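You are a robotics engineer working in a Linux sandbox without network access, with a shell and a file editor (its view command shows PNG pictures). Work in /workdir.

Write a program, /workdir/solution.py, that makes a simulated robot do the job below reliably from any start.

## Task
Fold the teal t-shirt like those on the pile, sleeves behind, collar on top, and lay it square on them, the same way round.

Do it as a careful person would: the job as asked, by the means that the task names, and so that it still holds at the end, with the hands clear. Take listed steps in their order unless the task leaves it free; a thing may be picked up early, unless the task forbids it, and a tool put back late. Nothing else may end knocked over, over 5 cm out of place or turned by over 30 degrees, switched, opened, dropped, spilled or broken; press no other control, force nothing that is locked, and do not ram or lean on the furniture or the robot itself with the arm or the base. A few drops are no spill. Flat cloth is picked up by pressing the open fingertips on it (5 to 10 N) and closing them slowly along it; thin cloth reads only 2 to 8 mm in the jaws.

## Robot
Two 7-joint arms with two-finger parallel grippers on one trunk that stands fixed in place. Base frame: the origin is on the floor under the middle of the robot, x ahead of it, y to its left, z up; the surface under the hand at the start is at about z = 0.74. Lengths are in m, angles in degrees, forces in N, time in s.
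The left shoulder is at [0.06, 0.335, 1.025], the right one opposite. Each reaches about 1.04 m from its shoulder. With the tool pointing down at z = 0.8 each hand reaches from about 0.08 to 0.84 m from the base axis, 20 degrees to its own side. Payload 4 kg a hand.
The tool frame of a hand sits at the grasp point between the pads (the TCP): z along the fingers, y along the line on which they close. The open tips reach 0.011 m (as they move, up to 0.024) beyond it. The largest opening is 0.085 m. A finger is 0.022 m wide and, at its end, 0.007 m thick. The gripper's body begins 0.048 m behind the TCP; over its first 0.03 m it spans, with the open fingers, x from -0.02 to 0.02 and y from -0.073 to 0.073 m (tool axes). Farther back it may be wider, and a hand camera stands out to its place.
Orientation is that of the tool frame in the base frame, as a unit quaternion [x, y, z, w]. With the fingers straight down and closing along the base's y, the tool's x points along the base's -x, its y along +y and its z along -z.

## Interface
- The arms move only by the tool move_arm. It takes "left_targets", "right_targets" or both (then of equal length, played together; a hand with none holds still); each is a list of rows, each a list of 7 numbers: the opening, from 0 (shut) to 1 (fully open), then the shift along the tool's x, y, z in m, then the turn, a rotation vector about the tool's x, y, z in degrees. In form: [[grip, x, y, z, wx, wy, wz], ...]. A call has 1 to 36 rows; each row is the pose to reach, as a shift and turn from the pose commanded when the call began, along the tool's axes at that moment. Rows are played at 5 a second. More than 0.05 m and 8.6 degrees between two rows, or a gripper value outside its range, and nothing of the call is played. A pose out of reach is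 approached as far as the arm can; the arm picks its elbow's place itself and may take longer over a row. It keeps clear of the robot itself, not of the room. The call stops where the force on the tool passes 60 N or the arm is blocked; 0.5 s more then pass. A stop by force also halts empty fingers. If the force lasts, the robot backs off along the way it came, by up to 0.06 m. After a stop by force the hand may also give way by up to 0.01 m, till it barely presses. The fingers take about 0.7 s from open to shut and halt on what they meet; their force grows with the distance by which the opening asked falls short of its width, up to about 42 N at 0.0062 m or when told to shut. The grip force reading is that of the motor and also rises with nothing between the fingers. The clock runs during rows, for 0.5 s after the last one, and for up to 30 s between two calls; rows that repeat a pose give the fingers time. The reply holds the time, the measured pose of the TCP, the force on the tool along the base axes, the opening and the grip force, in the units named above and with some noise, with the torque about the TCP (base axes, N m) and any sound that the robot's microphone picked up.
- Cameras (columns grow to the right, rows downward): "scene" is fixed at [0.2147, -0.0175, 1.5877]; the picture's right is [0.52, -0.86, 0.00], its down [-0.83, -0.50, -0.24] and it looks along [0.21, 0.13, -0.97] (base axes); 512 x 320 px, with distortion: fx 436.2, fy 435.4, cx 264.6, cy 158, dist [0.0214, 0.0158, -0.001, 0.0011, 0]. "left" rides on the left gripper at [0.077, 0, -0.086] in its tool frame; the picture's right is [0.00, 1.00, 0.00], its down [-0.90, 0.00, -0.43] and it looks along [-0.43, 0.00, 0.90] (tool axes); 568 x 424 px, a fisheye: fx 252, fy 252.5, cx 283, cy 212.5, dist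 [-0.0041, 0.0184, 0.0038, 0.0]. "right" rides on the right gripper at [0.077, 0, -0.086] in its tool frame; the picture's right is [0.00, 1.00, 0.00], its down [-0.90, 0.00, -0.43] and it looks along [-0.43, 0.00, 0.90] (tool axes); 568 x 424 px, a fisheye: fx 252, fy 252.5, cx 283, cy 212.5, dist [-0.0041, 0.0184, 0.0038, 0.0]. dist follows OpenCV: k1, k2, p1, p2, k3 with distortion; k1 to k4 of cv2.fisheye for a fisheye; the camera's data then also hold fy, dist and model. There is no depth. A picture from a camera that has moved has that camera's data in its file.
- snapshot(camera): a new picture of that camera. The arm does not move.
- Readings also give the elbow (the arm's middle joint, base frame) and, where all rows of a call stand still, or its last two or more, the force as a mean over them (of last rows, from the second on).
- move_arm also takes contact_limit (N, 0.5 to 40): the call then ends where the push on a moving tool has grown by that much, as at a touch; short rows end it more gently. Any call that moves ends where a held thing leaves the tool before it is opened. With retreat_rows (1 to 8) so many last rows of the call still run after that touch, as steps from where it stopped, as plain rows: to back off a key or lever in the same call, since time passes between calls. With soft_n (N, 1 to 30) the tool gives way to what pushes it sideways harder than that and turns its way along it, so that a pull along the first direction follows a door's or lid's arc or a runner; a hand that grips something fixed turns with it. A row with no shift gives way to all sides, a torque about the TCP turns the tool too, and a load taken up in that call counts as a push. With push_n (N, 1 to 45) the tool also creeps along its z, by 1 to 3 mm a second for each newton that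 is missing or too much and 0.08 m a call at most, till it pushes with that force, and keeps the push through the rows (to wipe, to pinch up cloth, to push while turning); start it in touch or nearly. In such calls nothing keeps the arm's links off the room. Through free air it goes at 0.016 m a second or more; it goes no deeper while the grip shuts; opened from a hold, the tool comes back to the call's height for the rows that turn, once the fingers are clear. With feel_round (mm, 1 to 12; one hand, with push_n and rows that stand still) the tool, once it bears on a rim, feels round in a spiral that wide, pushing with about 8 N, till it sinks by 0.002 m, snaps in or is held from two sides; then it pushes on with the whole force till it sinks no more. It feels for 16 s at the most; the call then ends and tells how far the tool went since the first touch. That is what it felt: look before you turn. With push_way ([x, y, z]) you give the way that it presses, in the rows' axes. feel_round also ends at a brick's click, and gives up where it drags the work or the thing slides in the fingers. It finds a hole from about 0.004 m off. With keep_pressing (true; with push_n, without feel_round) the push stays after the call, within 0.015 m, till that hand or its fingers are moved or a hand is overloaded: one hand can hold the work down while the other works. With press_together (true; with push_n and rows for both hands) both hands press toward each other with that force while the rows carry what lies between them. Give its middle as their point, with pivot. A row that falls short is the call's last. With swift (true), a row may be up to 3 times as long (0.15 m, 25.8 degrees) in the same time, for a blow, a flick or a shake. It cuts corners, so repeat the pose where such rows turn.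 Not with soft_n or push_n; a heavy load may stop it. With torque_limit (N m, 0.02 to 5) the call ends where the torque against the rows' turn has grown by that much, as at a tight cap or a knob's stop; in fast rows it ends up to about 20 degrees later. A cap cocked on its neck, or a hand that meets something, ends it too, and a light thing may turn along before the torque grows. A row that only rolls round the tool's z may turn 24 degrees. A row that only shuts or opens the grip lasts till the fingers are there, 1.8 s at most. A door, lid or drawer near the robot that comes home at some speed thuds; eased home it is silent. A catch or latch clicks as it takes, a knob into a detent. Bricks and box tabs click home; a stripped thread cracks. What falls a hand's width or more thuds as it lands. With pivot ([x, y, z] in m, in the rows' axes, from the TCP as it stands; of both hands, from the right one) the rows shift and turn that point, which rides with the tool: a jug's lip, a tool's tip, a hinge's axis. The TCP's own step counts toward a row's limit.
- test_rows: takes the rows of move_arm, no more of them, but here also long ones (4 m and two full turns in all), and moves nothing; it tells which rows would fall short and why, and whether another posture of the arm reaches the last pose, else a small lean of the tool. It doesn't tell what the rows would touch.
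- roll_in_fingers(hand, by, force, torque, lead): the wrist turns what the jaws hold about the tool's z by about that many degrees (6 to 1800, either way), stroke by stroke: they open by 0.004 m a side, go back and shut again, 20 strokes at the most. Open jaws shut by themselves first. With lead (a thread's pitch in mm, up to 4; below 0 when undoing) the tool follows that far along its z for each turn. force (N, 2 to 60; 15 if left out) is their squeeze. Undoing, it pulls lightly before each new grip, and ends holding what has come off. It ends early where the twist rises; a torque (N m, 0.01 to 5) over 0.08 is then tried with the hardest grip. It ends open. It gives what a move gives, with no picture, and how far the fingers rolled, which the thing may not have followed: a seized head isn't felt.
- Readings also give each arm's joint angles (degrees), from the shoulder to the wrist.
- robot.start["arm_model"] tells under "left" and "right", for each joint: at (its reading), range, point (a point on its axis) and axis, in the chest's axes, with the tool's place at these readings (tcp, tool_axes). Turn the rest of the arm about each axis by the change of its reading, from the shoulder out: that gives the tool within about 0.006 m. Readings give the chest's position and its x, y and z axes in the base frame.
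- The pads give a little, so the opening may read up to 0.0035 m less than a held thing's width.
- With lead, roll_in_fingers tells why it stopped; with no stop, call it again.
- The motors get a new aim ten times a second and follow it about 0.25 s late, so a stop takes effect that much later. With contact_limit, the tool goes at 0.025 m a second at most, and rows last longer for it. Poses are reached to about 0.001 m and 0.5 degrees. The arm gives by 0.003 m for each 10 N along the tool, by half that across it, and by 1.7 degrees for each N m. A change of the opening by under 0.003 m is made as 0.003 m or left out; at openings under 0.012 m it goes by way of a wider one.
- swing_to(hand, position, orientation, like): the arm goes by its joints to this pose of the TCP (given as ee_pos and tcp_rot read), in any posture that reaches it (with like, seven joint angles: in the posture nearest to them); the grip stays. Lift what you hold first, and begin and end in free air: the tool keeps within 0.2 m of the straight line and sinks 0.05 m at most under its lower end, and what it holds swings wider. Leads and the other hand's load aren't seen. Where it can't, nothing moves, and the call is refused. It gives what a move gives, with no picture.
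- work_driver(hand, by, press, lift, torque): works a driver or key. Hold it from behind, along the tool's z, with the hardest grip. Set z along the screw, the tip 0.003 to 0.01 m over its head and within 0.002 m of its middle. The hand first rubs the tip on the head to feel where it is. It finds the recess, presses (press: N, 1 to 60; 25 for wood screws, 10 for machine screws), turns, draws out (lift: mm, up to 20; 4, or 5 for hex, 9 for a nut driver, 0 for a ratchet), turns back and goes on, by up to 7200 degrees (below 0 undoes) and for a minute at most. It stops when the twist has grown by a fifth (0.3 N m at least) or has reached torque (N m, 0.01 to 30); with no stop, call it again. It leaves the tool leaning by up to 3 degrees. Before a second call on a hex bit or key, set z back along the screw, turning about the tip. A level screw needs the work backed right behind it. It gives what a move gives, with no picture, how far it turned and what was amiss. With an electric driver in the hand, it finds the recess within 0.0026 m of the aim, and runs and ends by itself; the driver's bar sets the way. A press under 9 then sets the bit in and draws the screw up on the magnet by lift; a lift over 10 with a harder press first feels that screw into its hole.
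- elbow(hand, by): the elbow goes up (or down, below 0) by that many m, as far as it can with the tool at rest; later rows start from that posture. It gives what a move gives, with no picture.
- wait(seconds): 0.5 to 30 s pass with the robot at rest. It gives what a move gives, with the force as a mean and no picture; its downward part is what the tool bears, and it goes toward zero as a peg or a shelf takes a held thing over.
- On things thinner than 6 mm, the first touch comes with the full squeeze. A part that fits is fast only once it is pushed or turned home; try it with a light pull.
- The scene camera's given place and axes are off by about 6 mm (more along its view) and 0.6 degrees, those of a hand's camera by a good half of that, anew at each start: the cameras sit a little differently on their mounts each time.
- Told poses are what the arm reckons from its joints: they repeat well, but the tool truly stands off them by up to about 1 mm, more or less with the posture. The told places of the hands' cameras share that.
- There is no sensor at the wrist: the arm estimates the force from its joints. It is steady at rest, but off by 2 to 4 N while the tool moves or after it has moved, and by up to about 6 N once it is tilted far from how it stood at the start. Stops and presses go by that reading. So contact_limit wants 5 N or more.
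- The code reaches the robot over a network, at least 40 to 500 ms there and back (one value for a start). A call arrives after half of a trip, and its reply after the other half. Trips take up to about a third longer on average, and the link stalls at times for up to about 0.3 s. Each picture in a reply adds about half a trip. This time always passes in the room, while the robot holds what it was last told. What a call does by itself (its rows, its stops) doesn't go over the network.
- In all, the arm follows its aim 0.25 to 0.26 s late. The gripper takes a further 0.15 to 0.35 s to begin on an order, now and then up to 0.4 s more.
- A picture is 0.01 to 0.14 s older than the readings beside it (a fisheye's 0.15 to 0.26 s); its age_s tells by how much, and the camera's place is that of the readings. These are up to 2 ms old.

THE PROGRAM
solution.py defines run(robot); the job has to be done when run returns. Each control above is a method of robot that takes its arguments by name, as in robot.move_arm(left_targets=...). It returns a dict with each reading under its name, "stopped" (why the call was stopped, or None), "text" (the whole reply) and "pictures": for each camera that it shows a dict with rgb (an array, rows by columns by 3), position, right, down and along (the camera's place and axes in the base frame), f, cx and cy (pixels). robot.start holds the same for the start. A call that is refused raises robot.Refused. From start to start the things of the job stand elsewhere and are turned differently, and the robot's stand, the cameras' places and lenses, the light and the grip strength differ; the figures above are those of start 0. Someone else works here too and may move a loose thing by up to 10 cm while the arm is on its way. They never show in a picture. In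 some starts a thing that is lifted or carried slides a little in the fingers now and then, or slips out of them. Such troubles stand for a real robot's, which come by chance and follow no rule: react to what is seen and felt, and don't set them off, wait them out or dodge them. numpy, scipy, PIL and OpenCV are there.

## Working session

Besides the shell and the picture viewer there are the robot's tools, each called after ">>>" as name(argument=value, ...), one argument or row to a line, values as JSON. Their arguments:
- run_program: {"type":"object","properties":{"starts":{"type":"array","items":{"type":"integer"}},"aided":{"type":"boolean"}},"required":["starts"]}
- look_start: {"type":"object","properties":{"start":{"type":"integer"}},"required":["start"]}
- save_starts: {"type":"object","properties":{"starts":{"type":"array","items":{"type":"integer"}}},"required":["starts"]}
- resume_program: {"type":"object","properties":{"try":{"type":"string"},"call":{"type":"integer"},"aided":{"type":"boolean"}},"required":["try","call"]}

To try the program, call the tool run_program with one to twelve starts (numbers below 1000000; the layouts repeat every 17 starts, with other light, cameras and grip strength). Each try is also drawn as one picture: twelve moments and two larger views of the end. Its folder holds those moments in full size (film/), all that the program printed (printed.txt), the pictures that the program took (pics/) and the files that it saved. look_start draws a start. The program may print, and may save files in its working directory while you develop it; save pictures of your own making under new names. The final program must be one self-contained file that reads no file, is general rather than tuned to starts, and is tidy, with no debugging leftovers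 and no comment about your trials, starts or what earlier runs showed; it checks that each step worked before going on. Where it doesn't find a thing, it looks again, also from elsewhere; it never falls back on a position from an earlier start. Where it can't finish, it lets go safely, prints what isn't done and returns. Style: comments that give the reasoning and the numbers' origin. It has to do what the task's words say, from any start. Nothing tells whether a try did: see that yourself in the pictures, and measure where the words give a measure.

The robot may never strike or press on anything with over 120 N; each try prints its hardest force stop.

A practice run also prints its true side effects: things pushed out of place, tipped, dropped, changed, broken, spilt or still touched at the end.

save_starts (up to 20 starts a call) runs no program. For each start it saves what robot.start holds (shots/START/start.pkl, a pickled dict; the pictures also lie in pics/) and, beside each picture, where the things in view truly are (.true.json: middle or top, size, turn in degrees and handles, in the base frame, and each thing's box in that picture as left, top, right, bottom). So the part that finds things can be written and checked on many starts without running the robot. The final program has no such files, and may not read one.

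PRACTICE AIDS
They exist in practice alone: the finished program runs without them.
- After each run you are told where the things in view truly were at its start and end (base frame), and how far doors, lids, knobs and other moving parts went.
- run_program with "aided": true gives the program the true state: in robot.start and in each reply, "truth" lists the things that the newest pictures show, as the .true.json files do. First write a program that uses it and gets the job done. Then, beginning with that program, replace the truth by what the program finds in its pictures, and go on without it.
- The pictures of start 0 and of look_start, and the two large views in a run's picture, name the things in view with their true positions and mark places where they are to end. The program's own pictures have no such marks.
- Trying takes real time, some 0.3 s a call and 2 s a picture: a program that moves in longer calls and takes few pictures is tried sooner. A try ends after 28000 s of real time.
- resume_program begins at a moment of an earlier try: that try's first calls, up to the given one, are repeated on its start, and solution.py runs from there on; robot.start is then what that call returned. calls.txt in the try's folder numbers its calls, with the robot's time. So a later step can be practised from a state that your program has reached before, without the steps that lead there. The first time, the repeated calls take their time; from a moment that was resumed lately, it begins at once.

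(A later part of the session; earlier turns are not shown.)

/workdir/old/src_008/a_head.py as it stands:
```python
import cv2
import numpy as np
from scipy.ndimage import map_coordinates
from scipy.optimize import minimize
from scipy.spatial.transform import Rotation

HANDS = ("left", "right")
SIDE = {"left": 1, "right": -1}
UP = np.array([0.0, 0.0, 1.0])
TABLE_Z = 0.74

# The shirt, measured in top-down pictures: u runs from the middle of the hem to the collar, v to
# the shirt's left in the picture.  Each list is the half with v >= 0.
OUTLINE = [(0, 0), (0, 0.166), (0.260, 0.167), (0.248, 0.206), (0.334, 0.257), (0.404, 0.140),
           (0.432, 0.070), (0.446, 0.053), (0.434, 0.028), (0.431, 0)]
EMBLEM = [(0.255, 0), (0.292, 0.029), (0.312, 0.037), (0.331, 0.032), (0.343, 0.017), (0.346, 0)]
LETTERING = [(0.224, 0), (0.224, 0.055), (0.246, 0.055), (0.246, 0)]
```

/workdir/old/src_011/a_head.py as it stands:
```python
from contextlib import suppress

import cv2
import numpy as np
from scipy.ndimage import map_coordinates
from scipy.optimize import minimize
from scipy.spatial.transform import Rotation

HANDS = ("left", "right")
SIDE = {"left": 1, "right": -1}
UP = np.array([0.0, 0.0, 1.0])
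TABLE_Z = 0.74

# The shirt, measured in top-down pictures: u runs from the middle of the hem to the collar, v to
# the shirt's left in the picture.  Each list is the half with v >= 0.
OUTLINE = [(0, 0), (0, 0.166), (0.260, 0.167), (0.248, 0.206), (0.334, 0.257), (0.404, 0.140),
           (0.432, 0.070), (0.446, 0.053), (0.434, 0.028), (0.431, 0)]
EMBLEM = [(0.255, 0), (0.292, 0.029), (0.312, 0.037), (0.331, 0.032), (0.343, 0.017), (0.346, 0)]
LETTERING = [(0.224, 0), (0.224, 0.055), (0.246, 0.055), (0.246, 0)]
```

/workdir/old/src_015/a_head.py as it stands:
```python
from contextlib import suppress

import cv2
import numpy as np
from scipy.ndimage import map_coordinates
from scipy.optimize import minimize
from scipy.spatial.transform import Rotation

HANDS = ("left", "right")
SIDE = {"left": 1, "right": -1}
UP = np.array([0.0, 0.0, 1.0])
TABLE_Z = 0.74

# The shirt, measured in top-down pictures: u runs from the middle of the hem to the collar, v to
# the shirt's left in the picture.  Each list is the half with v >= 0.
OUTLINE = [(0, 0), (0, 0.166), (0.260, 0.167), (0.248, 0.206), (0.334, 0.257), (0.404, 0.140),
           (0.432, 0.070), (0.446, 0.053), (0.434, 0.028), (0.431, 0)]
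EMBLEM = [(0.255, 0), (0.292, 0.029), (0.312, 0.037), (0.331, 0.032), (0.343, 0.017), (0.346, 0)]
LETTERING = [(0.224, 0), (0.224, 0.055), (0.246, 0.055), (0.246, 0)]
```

View /tmp/c.png

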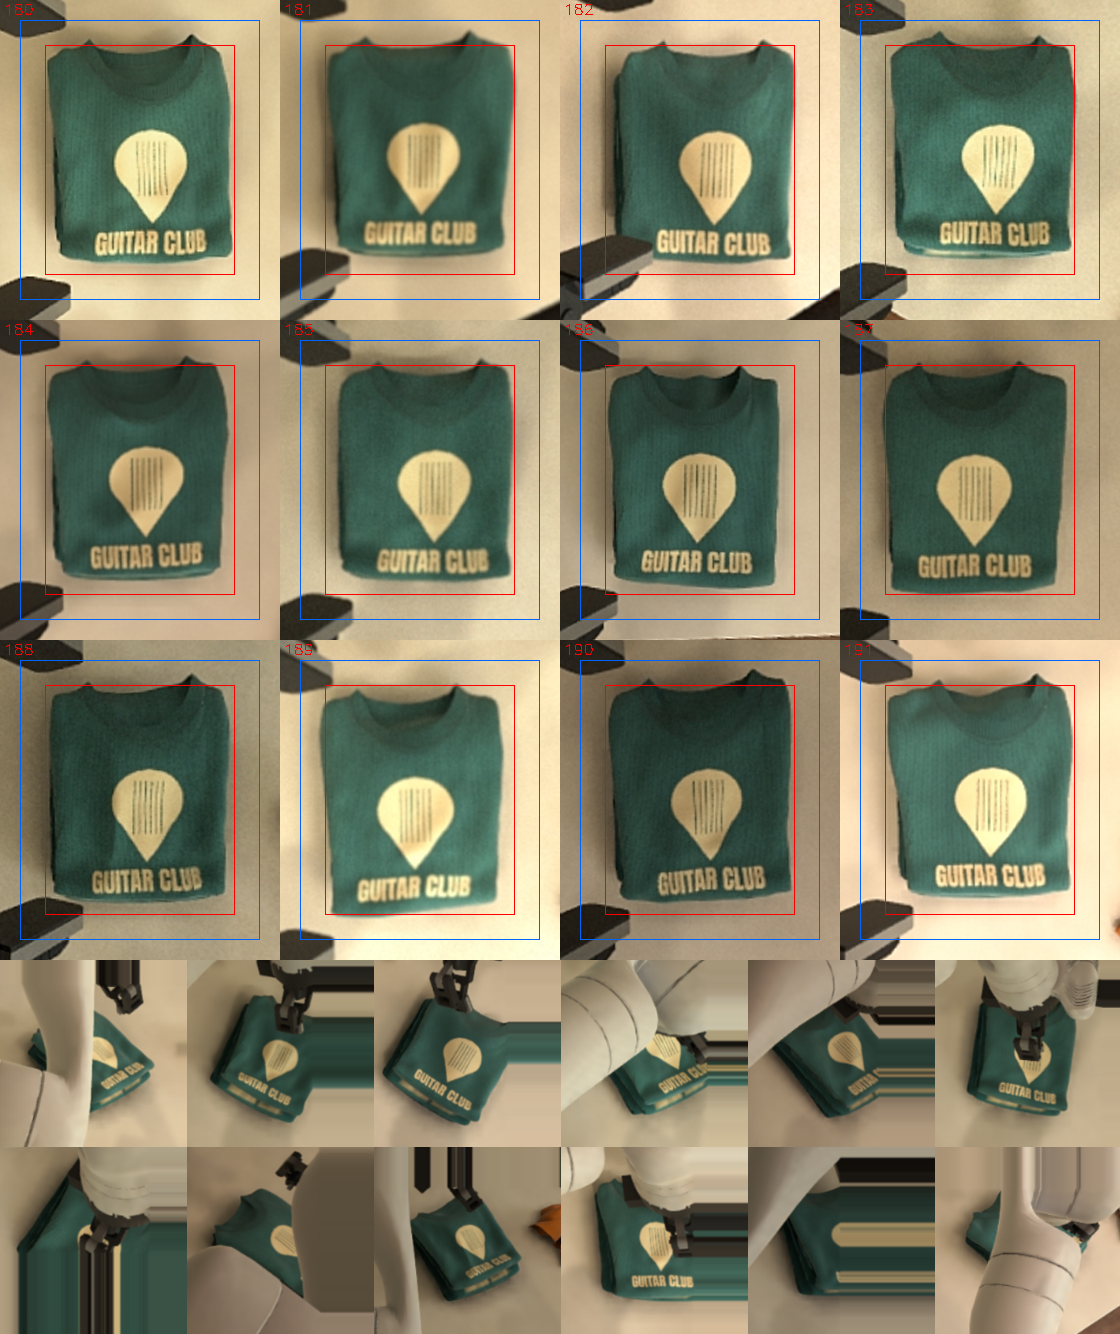

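>>> run_program(
  starts=[7010,192,193,194,195,196,20011,31337,54321,123456,777777,999001],
)

```text
start 7010: the program ran to its end; ended at 119 s after 53 calls; force stops 0; side effects: none; picture: runs/026_start7010/film.png
truly, at the start (base frame, m): teal t-shirt middle [0.504, -0.009, 0.742], its own corners (two of the hem, then the upper outer ends) [[0.278, 0.165, 0.742], [0.267, -0.167, 0.742], [0.61, -0.265, 0.743], [0.627, 0.239, 0.743]], the middle of its top edge [0.707, -0.016, 0.742], 100% lying open; folded teal t-shirt middle [0.475, -0.461, 0.771], turned -71.0 degrees; folded teal t-shirt middle [0.483, -0.451, 0.75], turned -73.0 degrees
truly, at the end (base frame, m): teal t-shirt middle [0.463, -0.463, 0.798], its own corners (two of the hem, then the upper outer ends) [[0.523, -0.43, 0.788], [0.533, -0.436, 0.79], [0.494, -0.445, 0.799], [0.525, -0.521, 0.796]], the middle of its top edge [0.573, -0.425, 0.786], 25% lying open; folded teal t-shirt middle [0.475, -0.461, 0.771], turned -71.0 degrees; folded teal t-shirt middle [0.483, -0.451, 0.75], turned -73.0 degrees; duster middle [0.36, -0.709, 0.761], its own corners [[0.444, -0.645, 0.746], [0.436, -0.734, 0.741], [0.361, -0.795, 0.741], [0.356, -0.646, 0.768]], 24% lying open
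Done: the shirt lies folded on the pile.

start 192: the program ran to its end; ended at 132 s after 53 calls; force stops 0; side effects: none; picture: runs/026_start192/film.png
truly, at the start (base frame, m): teal t-shirt middle [0.476, 0.061, 0.742], its own corners (two of the hem, then the upper outer ends) [[0.22, 0.187, 0.742], [0.275, -0.141, 0.742], [0.629, -0.169, 0.742], [0.548, 0.329, 0.743]], the middle of its top edge [0.676, 0.094, 0.742], 100% lying open; folded teal t-shirt middle [0.423, -0.408, 0.771], turned -114.0 degrees; folded teal t-shirt middle [0.432, -0.403, 0.75], turned -116.0 degrees
truly, at the end (base frame, m): teal t-shirt middle [0.422, -0.402, 0.8], its own corners (two of the hem, then the upper outer ends) [[0.485, -0.425, 0.79], [0.486, -0.441, 0.798], [0.463, -0.398, 0.806], [0.439, -0.478, 0.8]], the middle of its top edge [0.524, -0.439, 0.783], 26% lying open; folded teal t-shirt middle [0.423, -0.408, 0.771], turned -114.0 degrees; folded teal t-shirt middle [0.432, -0.403, 0.75], turned -116.0 degrees; duster middle [0.36, -0.709, 0.761], its own corners [[0.443, -0.645, 0.746], [0.435, -0.734, 0.741], [0.361, -0.795, 0.741], [0.356, -0.646, 0.768]], 24% lying open
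Done: the shirt lies folded on the pile.

start 193: the program ran to its end; ended at 139 s after 53 calls; force stops 0; side effects: none; picture: runs/026_start193/film.png
truly, at the start (base frame, m): teal t-shirt middle [0.504, -0.009, 0.742], its own corners (two of the hem, then the upper outer ends) [[0.279, 0.165, 0.742], [0.267, -0.167, 0.742], [0.61, -0.265, 0.743], [0.628, 0.239, 0.743]], the middle of its top edge [0.707, -0.016, 0.742], 100% lying open; folded teal t-shirt middle [0.474, -0.461, 0.771], turned -71.0 degrees; folded teal t-shirt middle [0.483, -0.451, 0.75], turned -73.0 degrees
truly, at the end (base frame, m): teal t-shirt middle [0.467, -0.458, 0.798], its own corners (two of the hem, then the upper outer ends) [[0.52, -0.411, 0.802], [0.534, -0.433, 0.792], [0.496, -0.415, 0.796], [0.538, -0.496, 0.806]], the middle of its top edge [0.577, -0.42, 0.783], 26% lying open; folded teal t-shirt middle [0.474, -0.461, 0.771], turned -71.0 degrees; folded teal t-shirt middle [0.483, -0.451, 0.75], turned -73.0 degrees; duster middle [0.36, -0.709, 0.761], its own corners [[0.443, -0.645, 0.746], [0.435, -0.734, 0.741], [0.361, -0.795, 0.741], [0.356, -0.646, 0.768]], 24% lying open
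Done: the shirt lies folded on the pile.

start 194: the program ran to its end; ended at 152 s after 53 calls; force stops 0; side effects: none; picture: runs/026_start194/film.png
truly, at the start (base frame, m): teal t-shirt middle [0.483, 0.043, 0.742], its own corners (two of the hem, then the upper outer ends) [[0.248, 0.204, 0.742], [0.255, -0.128, 0.742], [0.604, -0.206, 0.743], [0.592, 0.298, 0.743]], the middle of its top edge [0.686, 0.048, 0.742], 100% lying open; folded teal t-shirt middle [0.414, -0.462, 0.771], turned -102.0 degrees; folded teal t-shirt middle [0.423, -0.464, 0.75], turned -104.0 degrees
truly, at the end (base frame, m): teal t-shirt middle [0.406, -0.46, 0.797], its own corners (two of the hem, then the upper outer ends) [[0.495, -0.449, 0.803], [0.477, -0.481, 0.794], [0.46, -0.406, 0.806], [0.449, -0.458, 0.787]], the middle of its top edge [0.512, -0.485, 0.783], 25% lying open; folded teal t-shirt middle [0.413, -0.462, 0.771], turned -102.0 degrees; folded teal t-shirt middle [0.423, -0.464, 0.75], turned -104.0 degrees; duster middle [0.36, -0.709, 0.761], its own corners [[0.444, -0.645, 0.746], [0.436, -0.734, 0.741], [0.361, -0.795, 0.741], [0.356, -0.646, 0.768]], 24% lying open
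Done: the shirt lies folded on the pile.

start 195: the program ran to its end; ended at 129 s after 53 calls; force stops 0; side effects: none; picture: runs/026_start195/film.png
truly, at the start (base frame, m): teal t-shirt middle [0.466, 0.043, 0.742], its own corners (two of the hem, then the upper outer ends) [[0.212, 0.172, 0.742], [0.263, -0.157, 0.742], [0.617, -0.188, 0.743], [0.54, 0.31, 0.743]], the middle of its top edge [0.666, 0.074, 0.742], 100% lying open; folded teal t-shirt middle [0.439, -0.426, 0.771], turned -88.0 degrees; folded teal t-shirt middle [0.449, -0.421, 0.75], turned -91.0 degrees
truly, at the end (base frame, m): teal t-shirt middle [0.438, -0.427, 0.797], its own corners (two of the hem, then the upper outer ends) [[0.522, -0.412, 0.803], [0.518, -0.427, 0.788], [0.486, -0.408, 0.79], [0.478, -0.487, 0.799]], the middle of its top edge [0.547, -0.424, 0.783], 25% lying open; folded teal t-shirt middle [0.439, -0.426, 0.771], turned -88.0 degrees; folded teal t-shirt middle [0.449, -0.421, 0.75], turned -91.0 degrees; duster middle [0.36, -0.709, 0.761], its own corners [[0.443, -0.645, 0.746], [0.435, -0.734, 0.741], [0.361, -0.795, 0.741], [0.356, -0.646, 0.768]], 24% lying open
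Done: the shirt lies folded on the pile.

start 196: the program ran to its end; ended at 117 s after 53 calls; force stops 0; side effects: none; picture: runs/026_start196/film.png
truly, at the start (base frame, m): teal t-shirt middle [0.479, 0.047, 0.742], its own corners (two of the hem, then the upper outer ends) [[0.215, 0.155, 0.742], [0.293, -0.168, 0.742], [0.649, -0.171, 0.743], [0.532, 0.32, 0.743]], the middle of its top edge [0.676, 0.095, 0.742], 100% lying open; folded teal t-shirt middle [0.361, -0.436, 0.771], turned -75.0 degrees; folded teal t-shirt middle [0.371, -0.424, 0.75], turned -77.0 degrees
truly, at the end (base frame, m): teal t-shirt middle [0.356, -0.439, 0.799], its own corners (two of the hem, then the upper outer ends) [[0.42, -0.4, 0.797], [0.455, -0.445, 0.792], [0.399, -0.416, 0.796], [0.412, -0.486, 0.806]], the middle of its top edge [0.464, -0.409, 0.783], 26% lying open; folded teal t-shirt middle [0.361, -0.436, 0.771], turned -75.0 degrees; folded teal t-shirt middle [0.371, -0.424, 0.75], turned -77.0 degrees; duster middle [0.36, -0.709, 0.761], its own corners [[0.443, -0.645, 0.746], [0.435, -0.734, 0.741], [0.361, -0.795, 0.741], [0.356, -0.646, 0.768]], 24% lying open
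Done: the shirt lies folded on the pile.

start 20011: the program ran to its end; ended at 132 s after 53 calls; force stops 0; side effects: none; picture: runs/026_start20011/film.png
truly, at the start (base frame, m): teal t-shirt middle [0.509, 0.065, 0.742], its own corners (two of the hem, then the upper outer ends) [[0.288, 0.245, 0.742], [0.268, -0.087, 0.742], [0.608, -0.194, 0.743], [0.639, 0.309, 0.743]], the middle of its top edge [0.712, 0.052, 0.742], 100% lying open; folded teal t-shirt middle [0.401, -0.438, 0.771], turned -80.0 degrees; folded teal t-shirt middle [0.412, -0.426, 0.75], turned -83.0 degrees
truly, at the end (base frame, m): teal t-shirt middle [0.402, -0.437, 0.797], its own corners (two of the hem, then the upper outer ends) [[0.495, -0.404, 0.792], [0.476, -0.431, 0.801], [0.45, -0.375, 0.804], [0.439, -0.454, 0.813]], the middle of its top edge [0.509, -0.421, 0.783], 25% lying open; folded teal t-shirt middle [0.401, -0.438, 0.771], turned -80.0 degrees; folded teal t-shirt middle [0.412, -0.426, 0.75], turned -83.0 degrees; duster middle [0.36, -0.709, 0.761], its own corners [[0.443, -0.645, 0.746], [0.435, -0.734, 0.741], [0.361, -0.795, 0.741], [0.356, -0.646, 0.768]], 24% lying open
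Done: the shirt lies folded on the pile.

start 31337: the program ran to its end; ended at 147 s after 53 calls; force stops 0; side effects: none; picture: runs/026_start31337/film.png
truly, at the start (base frame, m): teal t-shirt middle [0.504, -0.009, 0.742], its own corners (two of the hem, then the upper outer ends) [[0.278, 0.165, 0.742], [0.267, -0.167, 0.742], [0.61, -0.265, 0.743], [0.627, 0.239, 0.743]], the middle of its top edge [0.707, -0.016, 0.742], 100% lying open; folded teal t-shirt middle [0.475, -0.461, 0.771], turned -71.0 degrees; folded teal t-shirt middle [0.483, -0.451, 0.75], turned -73.0 degrees
truly, at the end (base frame, m): teal t-shirt middle [0.474, -0.455, 0.796], its own corners (two of the hem, then the upper outer ends) [[0.542, -0.407, 0.802], [0.566, -0.445, 0.801], [0.51, -0.421, 0.787], [0.551, -0.468, 0.803]], the middle of its top edge [0.572, -0.417, 0.787], 26% lying open; folded teal t-shirt middle [0.475, -0.461, 0.771], turned -71.0 degrees; folded teal t-shirt middle [0.483, -0.451, 0.75], turned -73.0 degrees; duster middle [0.36, -0.709, 0.761], its own corners [[0.444, -0.645, 0.746], [0.436, -0.734, 0.741], [0.361, -0.795, 0.741], [0.356, -0.646, 0.768]], 24% lying open
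Done: the shirt lies folded on the pile.

start 54321: the program ran to its end; ended at 135 s after 53 calls; force stops 0; side effects: none; picture: runs/026_start54321/film.png
truly, at the start (base frame, m): teal t-shirt middle [0.504, -0.009, 0.742], its own corners (two of the hem, then the upper outer ends) [[0.279, 0.165, 0.742], [0.267, -0.167, 0.742], [0.61, -0.265, 0.743], [0.628, 0.239, 0.743]], the middle of its top edge [0.707, -0.016, 0.742], 100% lying open; folded teal t-shirt middle [0.474, -0.461, 0.771], turned -71.0 degrees; folded teal t-shirt middle [0.483, -0.451, 0.75], turned -73.0 degrees
truly, at the end (base frame, m): teal t-shirt middle [0.473, -0.467, 0.797], its own corners (two of the hem, then the upper outer ends) [[0.542, -0.427, 0.811], [0.572, -0.448, 0.794], [0.495, -0.406, 0.79], [0.534, -0.51, 0.805]], the middle of its top edge [0.574, -0.438, 0.791], 24% lying open; folded teal t-shirt middle [0.474, -0.461, 0.771], turned -71.0 degrees; folded teal t-shirt middle [0.483, -0.451, 0.75], turned -73.0 degrees; duster middle [0.36, -0.709, 0.761], its own corners [[0.443, -0.645, 0.746], [0.435, -0.734, 0.741], [0.361, -0.795, 0.741], [0.356, -0.646, 0.768]], 24% lying open
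Done: the shirt lies folded on the pile.

start 123456: the program ran to its end; ended at 130 s after 53 calls; force stops 0; side effects: none; picture: runs/026_start123456/film.png
truly, at the start (base frame, m): teal t-shirt middle [0.509, 0.065, 0.742], its own corners (two of the hem, then the upper outer ends) [[0.288, 0.245, 0.742], [0.268, -0.087, 0.742], [0.608, -0.194, 0.743], [0.639, 0.309, 0.743]], the middle of its top edge [0.712, 0.052, 0.742], 100% lying open; folded teal t-shirt middle [0.401, -0.438, 0.771], turned -80.0 degrees; folded teal t-shirt middle [0.412, -0.426, 0.75], turned -83.0 degrees
truly, at the end (base frame, m): teal t-shirt middle [0.397, -0.435, 0.797], its own corners (two of the hem, then the upper outer ends) [[0.493, -0.4, 0.789], [0.475, -0.437, 0.794], [0.418, -0.363, 0.809], [0.432, -0.43, 0.796]], the middle of its top edge [0.502, -0.411, 0.783], 26% lying open; folded teal t-shirt middle [0.401, -0.438, 0.771], turned -80.0 degrees; folded teal t-shirt middle [0.412, -0.426, 0.75], turned -83.0 degrees; duster middle [0.36, -0.709, 0.761], its own corners [[0.444, -0.645, 0.746], [0.436, -0.734, 0.741], [0.361, -0.795, 0.741], [0.356, -0.646, 0.768]], 24% lying open
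Done: the shirt lies folded on the pile.

start 777777: the program ran to its end; ended at 116 s after 53 calls; force stops 0; side effects: none; picture: runs/026_start777777/film.png
truly, at the start (base frame, m): teal t-shirt middle [0.468, 0.082, 0.742], its own corners (two of the hem, then the upper outer ends) [[0.22, 0.223, 0.742], [0.255, -0.108, 0.742], [0.609, -0.157, 0.743], [0.556, 0.345, 0.743]], the middle of its top edge [0.67, 0.103, 0.742], 100% lying open; folded teal t-shirt middle [0.507, -0.373, 0.771], turned -88.0 degrees; folded teal t-shirt middle [0.518, -0.367, 0.75], turned -90.0 degrees
truly, at the end (base frame, m): teal t-shirt middle [0.502, -0.377, 0.797], its own corners (two of the hem, then the upper outer ends) [[0.594, -0.349, 0.79], [0.587, -0.379, 0.796], [0.548, -0.365, 0.788], [0.545, -0.434, 0.801]], the middle of its top edge [0.615, -0.369, 0.783], 26% lying open; folded teal t-shirt middle [0.507, -0.373, 0.771], turned -88.0 degrees; folded teal t-shirt middle [0.518, -0.367, 0.75], turned -90.0 degrees; duster middle [0.36, -0.659, 0.761], its own corners [[0.444, -0.595, 0.746], [0.436, -0.684, 0.741], [0.361, -0.745, 0.741], [0.356, -0.596, 0.768]], 24% lying open
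Done: the shirt lies folded on the pile.

start 999001: the program ran to its end; ended at 129 s after 53 calls; force stops 0; side effects: none; picture: runs/026_start999001/film.png
truly, at the start (base frame, m): teal t-shirt middle [0.531, 0.103, 0.742], its own corners (two of the hem, then the upper outer ends) [[0.281, 0.239, 0.742], [0.322, -0.091, 0.742], [0.676, -0.133, 0.743], [0.613, 0.367, 0.743]], the middle of its top edge [0.732, 0.128, 0.742], 100% lying open; folded teal t-shirt middle [0.457, -0.33, 0.771], turned -59.0 degrees; folded teal t-shirt middle [0.463, -0.325, 0.75], turned -62.0 degrees
truly, at the end (base frame, m): teal t-shirt middle [0.451, -0.331, 0.797], its own corners (two of the hem, then the upper outer ends) [[0.518, -0.281, 0.794], [0.555, -0.315, 0.791], [0.459, -0.268, 0.81], [0.487, -0.302, 0.803]], the middle of its top edge [0.543, -0.271, 0.785], 27% lying open; folded teal t-shirt middle [0.457, -0.33, 0.771], turned -59.0 degrees; folded teal t-shirt middle [0.463, -0.325, 0.75], turned -62.0 degrees; duster middle [0.41, -0.659, 0.761], its own corners [[0.493, -0.595, 0.746], [0.485, -0.684, 0.741], [0.411, -0.745, 0.741], [0.406, -0.596, 0.768]], 24% lying open
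Done: the shirt lies folded on the pile.
```

```bash
cd /workdir; python3 dev/judge.py 026
```

```text
192 edges beyond the pile (far near left right) [-2 -5 -2 -9] size 222 178
193 edges beyond the pile (far near left right) [  2 -10  -6  -6] size 221 177
194 edges beyond the pile (far near left right) [-2 -4 -8  2] size 223 183
195 edges beyond the pile (far near left right) [ 3 -9 -9 -6] size 223 174
196 edges beyond the pile (far near left right) [ -2  -8 -13  -1] size 219 175
7010 edges beyond the pile (far near left right) [ -3  -1  -9 -10] size 225 170
20011 edges beyond the pile (far near left right) [  5 -14  -9  -4] size 220 176
31337 edges beyond the pile (far near left right) [ 3 -9  8 -1] size 223 196
54321 edges beyond the pile (far near left right) [  0 -12 -15   7] size 217 181
123456 edges beyond the pile (far near left right) [-5 -5 -5 -7] size 219 177
777777 edges beyond the pile (far near left right) [ 0 -6 -9 -4] size 223 176
999001 edges beyond the pile (far near left right) [-1 -5 -8  4] size 223 185
```

View /tmp/c.png

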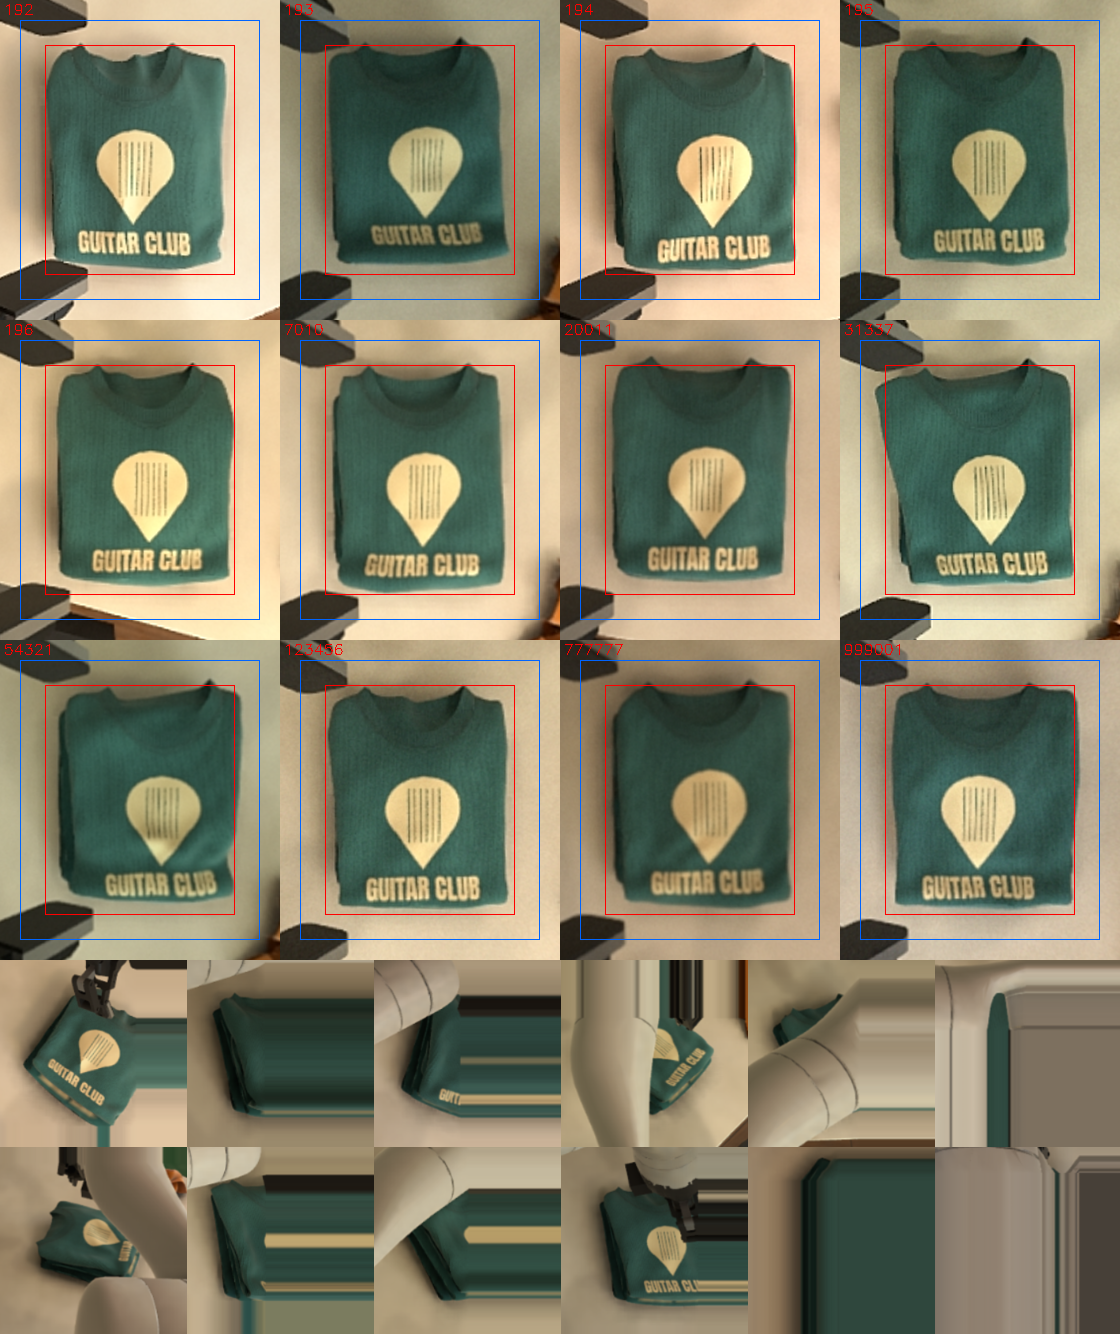

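View /workdir/runs/026_start54321/film.png

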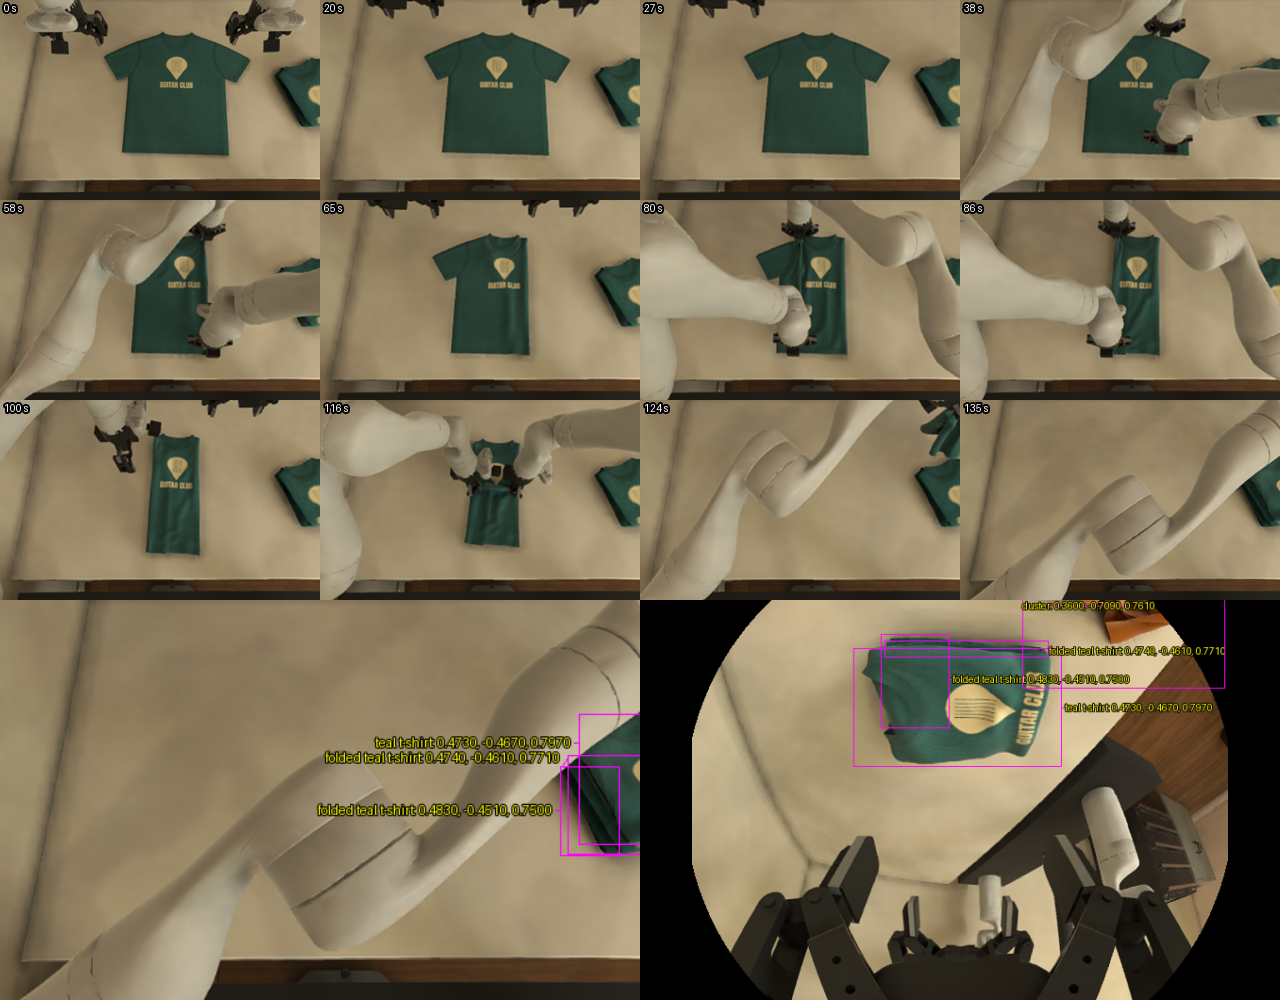

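```bash
cd /workdir; md5sum solution.py runs/026_start999001/solution.py runs/025_start180/solution.py; grep -nE "open\(|import |note|# dev|start [0-9]|trial|truth" solution.py; cat runs/025_*/printed.txt runs/026_*/printed.txt | sort | uniq -c; sed -n '/^class Arms/,/def through/p' solution.py
```

```text
63846e3b1e0687a874650d54af049de2  solution.py
63846e3b1e0687a874650d54af049de2  runs/026_start999001/solution.py
63846e3b1e0687a874650d54af049de2  runs/025_start180/solution.py
14:from contextlib import suppress
16:import cv2
17:import numpy as np
18:from scipy.ndimage import map_coordinates
19:from scipy.optimize import minimize
20:from scipy.spatial.transform import Rotation
     24 Done: the shirt lies folded on the pile.
class Arms:
    """Both arms, moved along poses (finger tips, rotation, opening) given in the base frame."""

    def __init__(self, robot):
        self.robot, self.pose, self.refusals = robot, {}, 0
        self.take_over(robot.start)

    def take_over(self, reply):
        """Goes on from wherever a reply shows the arms to stand."""
        self.reply = reply
        for hand in HANDS:
            opening = self.width(hand) / 0.085           # nearly shut jaws may hold cloth: keep it
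            self.pose[hand] = (*self.measured(hand), min(opening, 1.0) if opening > 0.15 else 0.0)

    def width(self, hand):
        return self.reply[hand + "_grip_width"]

    def measured(self, hand):
        rot = Rotation.from_quat(self.reply[hand + "_tcp_rot"])
        return np.array(self.reply[hand + "_ee_pos"]) + TIP * rot.apply(UP), rot

    def rows(self, paths):
        """The poses as move_arm wants them: steps of the TCP from the pose commanded last."""
        result = {}
        for hand, path in paths.items():
            tip, rot, _ = self.pose[hand]
            back = rot.inv()
            result[hand + "_targets"] = [
                [float(g), *map(float, back.apply(p - TIP * r.apply(UP) - tip) + TIP * UP),
                 *map(float, (back * r).as_rotvec(degrees=True))] for p, r, g in path]
        return result

    def cut(self, stops, step, turn):
        """Cuts the way through the stops, each {hand: pose}, into rows of at most step (m) and
        turn (degrees).  None in a pose keeps what was before."""
        here = {hand: self.pose[hand] for hand in stops[0]}
        paths = {hand: [] for hand in here}
        for stop in stops:
            there, spin, count = {}, {}, 1
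            for hand, pose in here.items():
                there[hand] = tuple(old if new is None else new for old, new in zip(pose, stop[hand]))
                spin[hand] = (pose[1].inv() * there[hand][1]).as_rotvec()
                angle = np.linalg.norm(spin[hand])
                length = np.linalg.norm(there[hand][0] - pose[0]) + TIP * angle
                count = max(count, int(np.ceil(max(length / step, np.degrees(angle) / turn))))
            for hand in here:
                (p, r, _), (q, _, g) = here[hand], there[hand]
                paths[hand] += [(p + (q - p) * t, r * Rotation.from_rotvec(spin[hand] * t), g)
                                for t in np.arange(1, count + 1) / count]
            here = there
        return paths

    def call(self, control, **arguments):
        """Makes one move.  False if the robot refused it or broke it off, maybe part of the way
        along; the third such move in a row is trouble."""
        try:
            self.reply, self.refusals = control(**arguments), 0
        except self.robot.Refused as refusal:
            self.refusals += 1
            if self.refusals >= 3:
                raise Trouble(refusal) from None
            self.take_over(self.robot.wait(seconds=0.5))
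        return not self.refusals

    def rest_of(self, paths):
        """A gentle way to the row that is nearest to the arms' present poses, and the rows after
        it.  A radian counts as 0.33 m, as in a row's limits, and the opening by its width."""
        gaps = 0.0
        for hand, path in paths.items():
            tip, rot, opening = self.pose[hand]
            gaps += np.array([np.linalg.norm(p - tip) + 0.33 * (rot.inv() * r).magnitude()
                              + 0.085 * abs(g - opening) for p, r, g in path])
        nearest = int(np.argmin(gaps))
        lead = self.cut([{hand: path[nearest] for hand, path in paths.items()}], 0.03, 6)
        return {hand: lead[hand] + path[nearest + 1:] for hand, path in paths.items()}

    def play(self, paths, **options):
        """Plays the rows.  It is trouble if the hands stop short, unless they were to touch."""
        while any(paths.values()):
            part = {hand: path[:36] for hand, path in paths.items()}         # 36 rows a call
            if not self.call(self.robot.move_arm, **self.rows(part), **options):
                if "push_n" in options:                  # a pinch goes on from as deep as it got
                    paths = {hand: [(*self.pose[hand][:2], g) for _, _, g in path]
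                             for hand, path in paths.items()}
                    if not any(self.pose[hand][2] for hand in paths):
                        options = {}                     # shut jaws need no more push
                paths = self.rest_of(paths)
                continue
            paths = {hand: path[36:] for hand, path in paths.items()}
            stopped, short = self.reply["stopped"], False
            for hand, path in part.items():
                tip, rot = self.measured(hand)
                shift, turn = np.linalg.norm(tip - path[-1][0]), (rot.inv() * path[-1][1]).magnitude()
                # A stop, a push or a pose out of reach leaves the arm commanded to where it is.
                exact = shift < 0.003 and turn < 0.02 and not stopped and not options
                self.pose[hand] = path[-1] if exact else (tip, rot, path[-1][2])
                short |= not options and (shift > 0.012 or turn > 0.08)      # ten times the usual
            if short or (stopped and "contact_limit" not in options):
                raise Trouble(stopped or "a pose was out of reach")

    def through(self, *stops, step=0.048, turn=8.4, **options):
```

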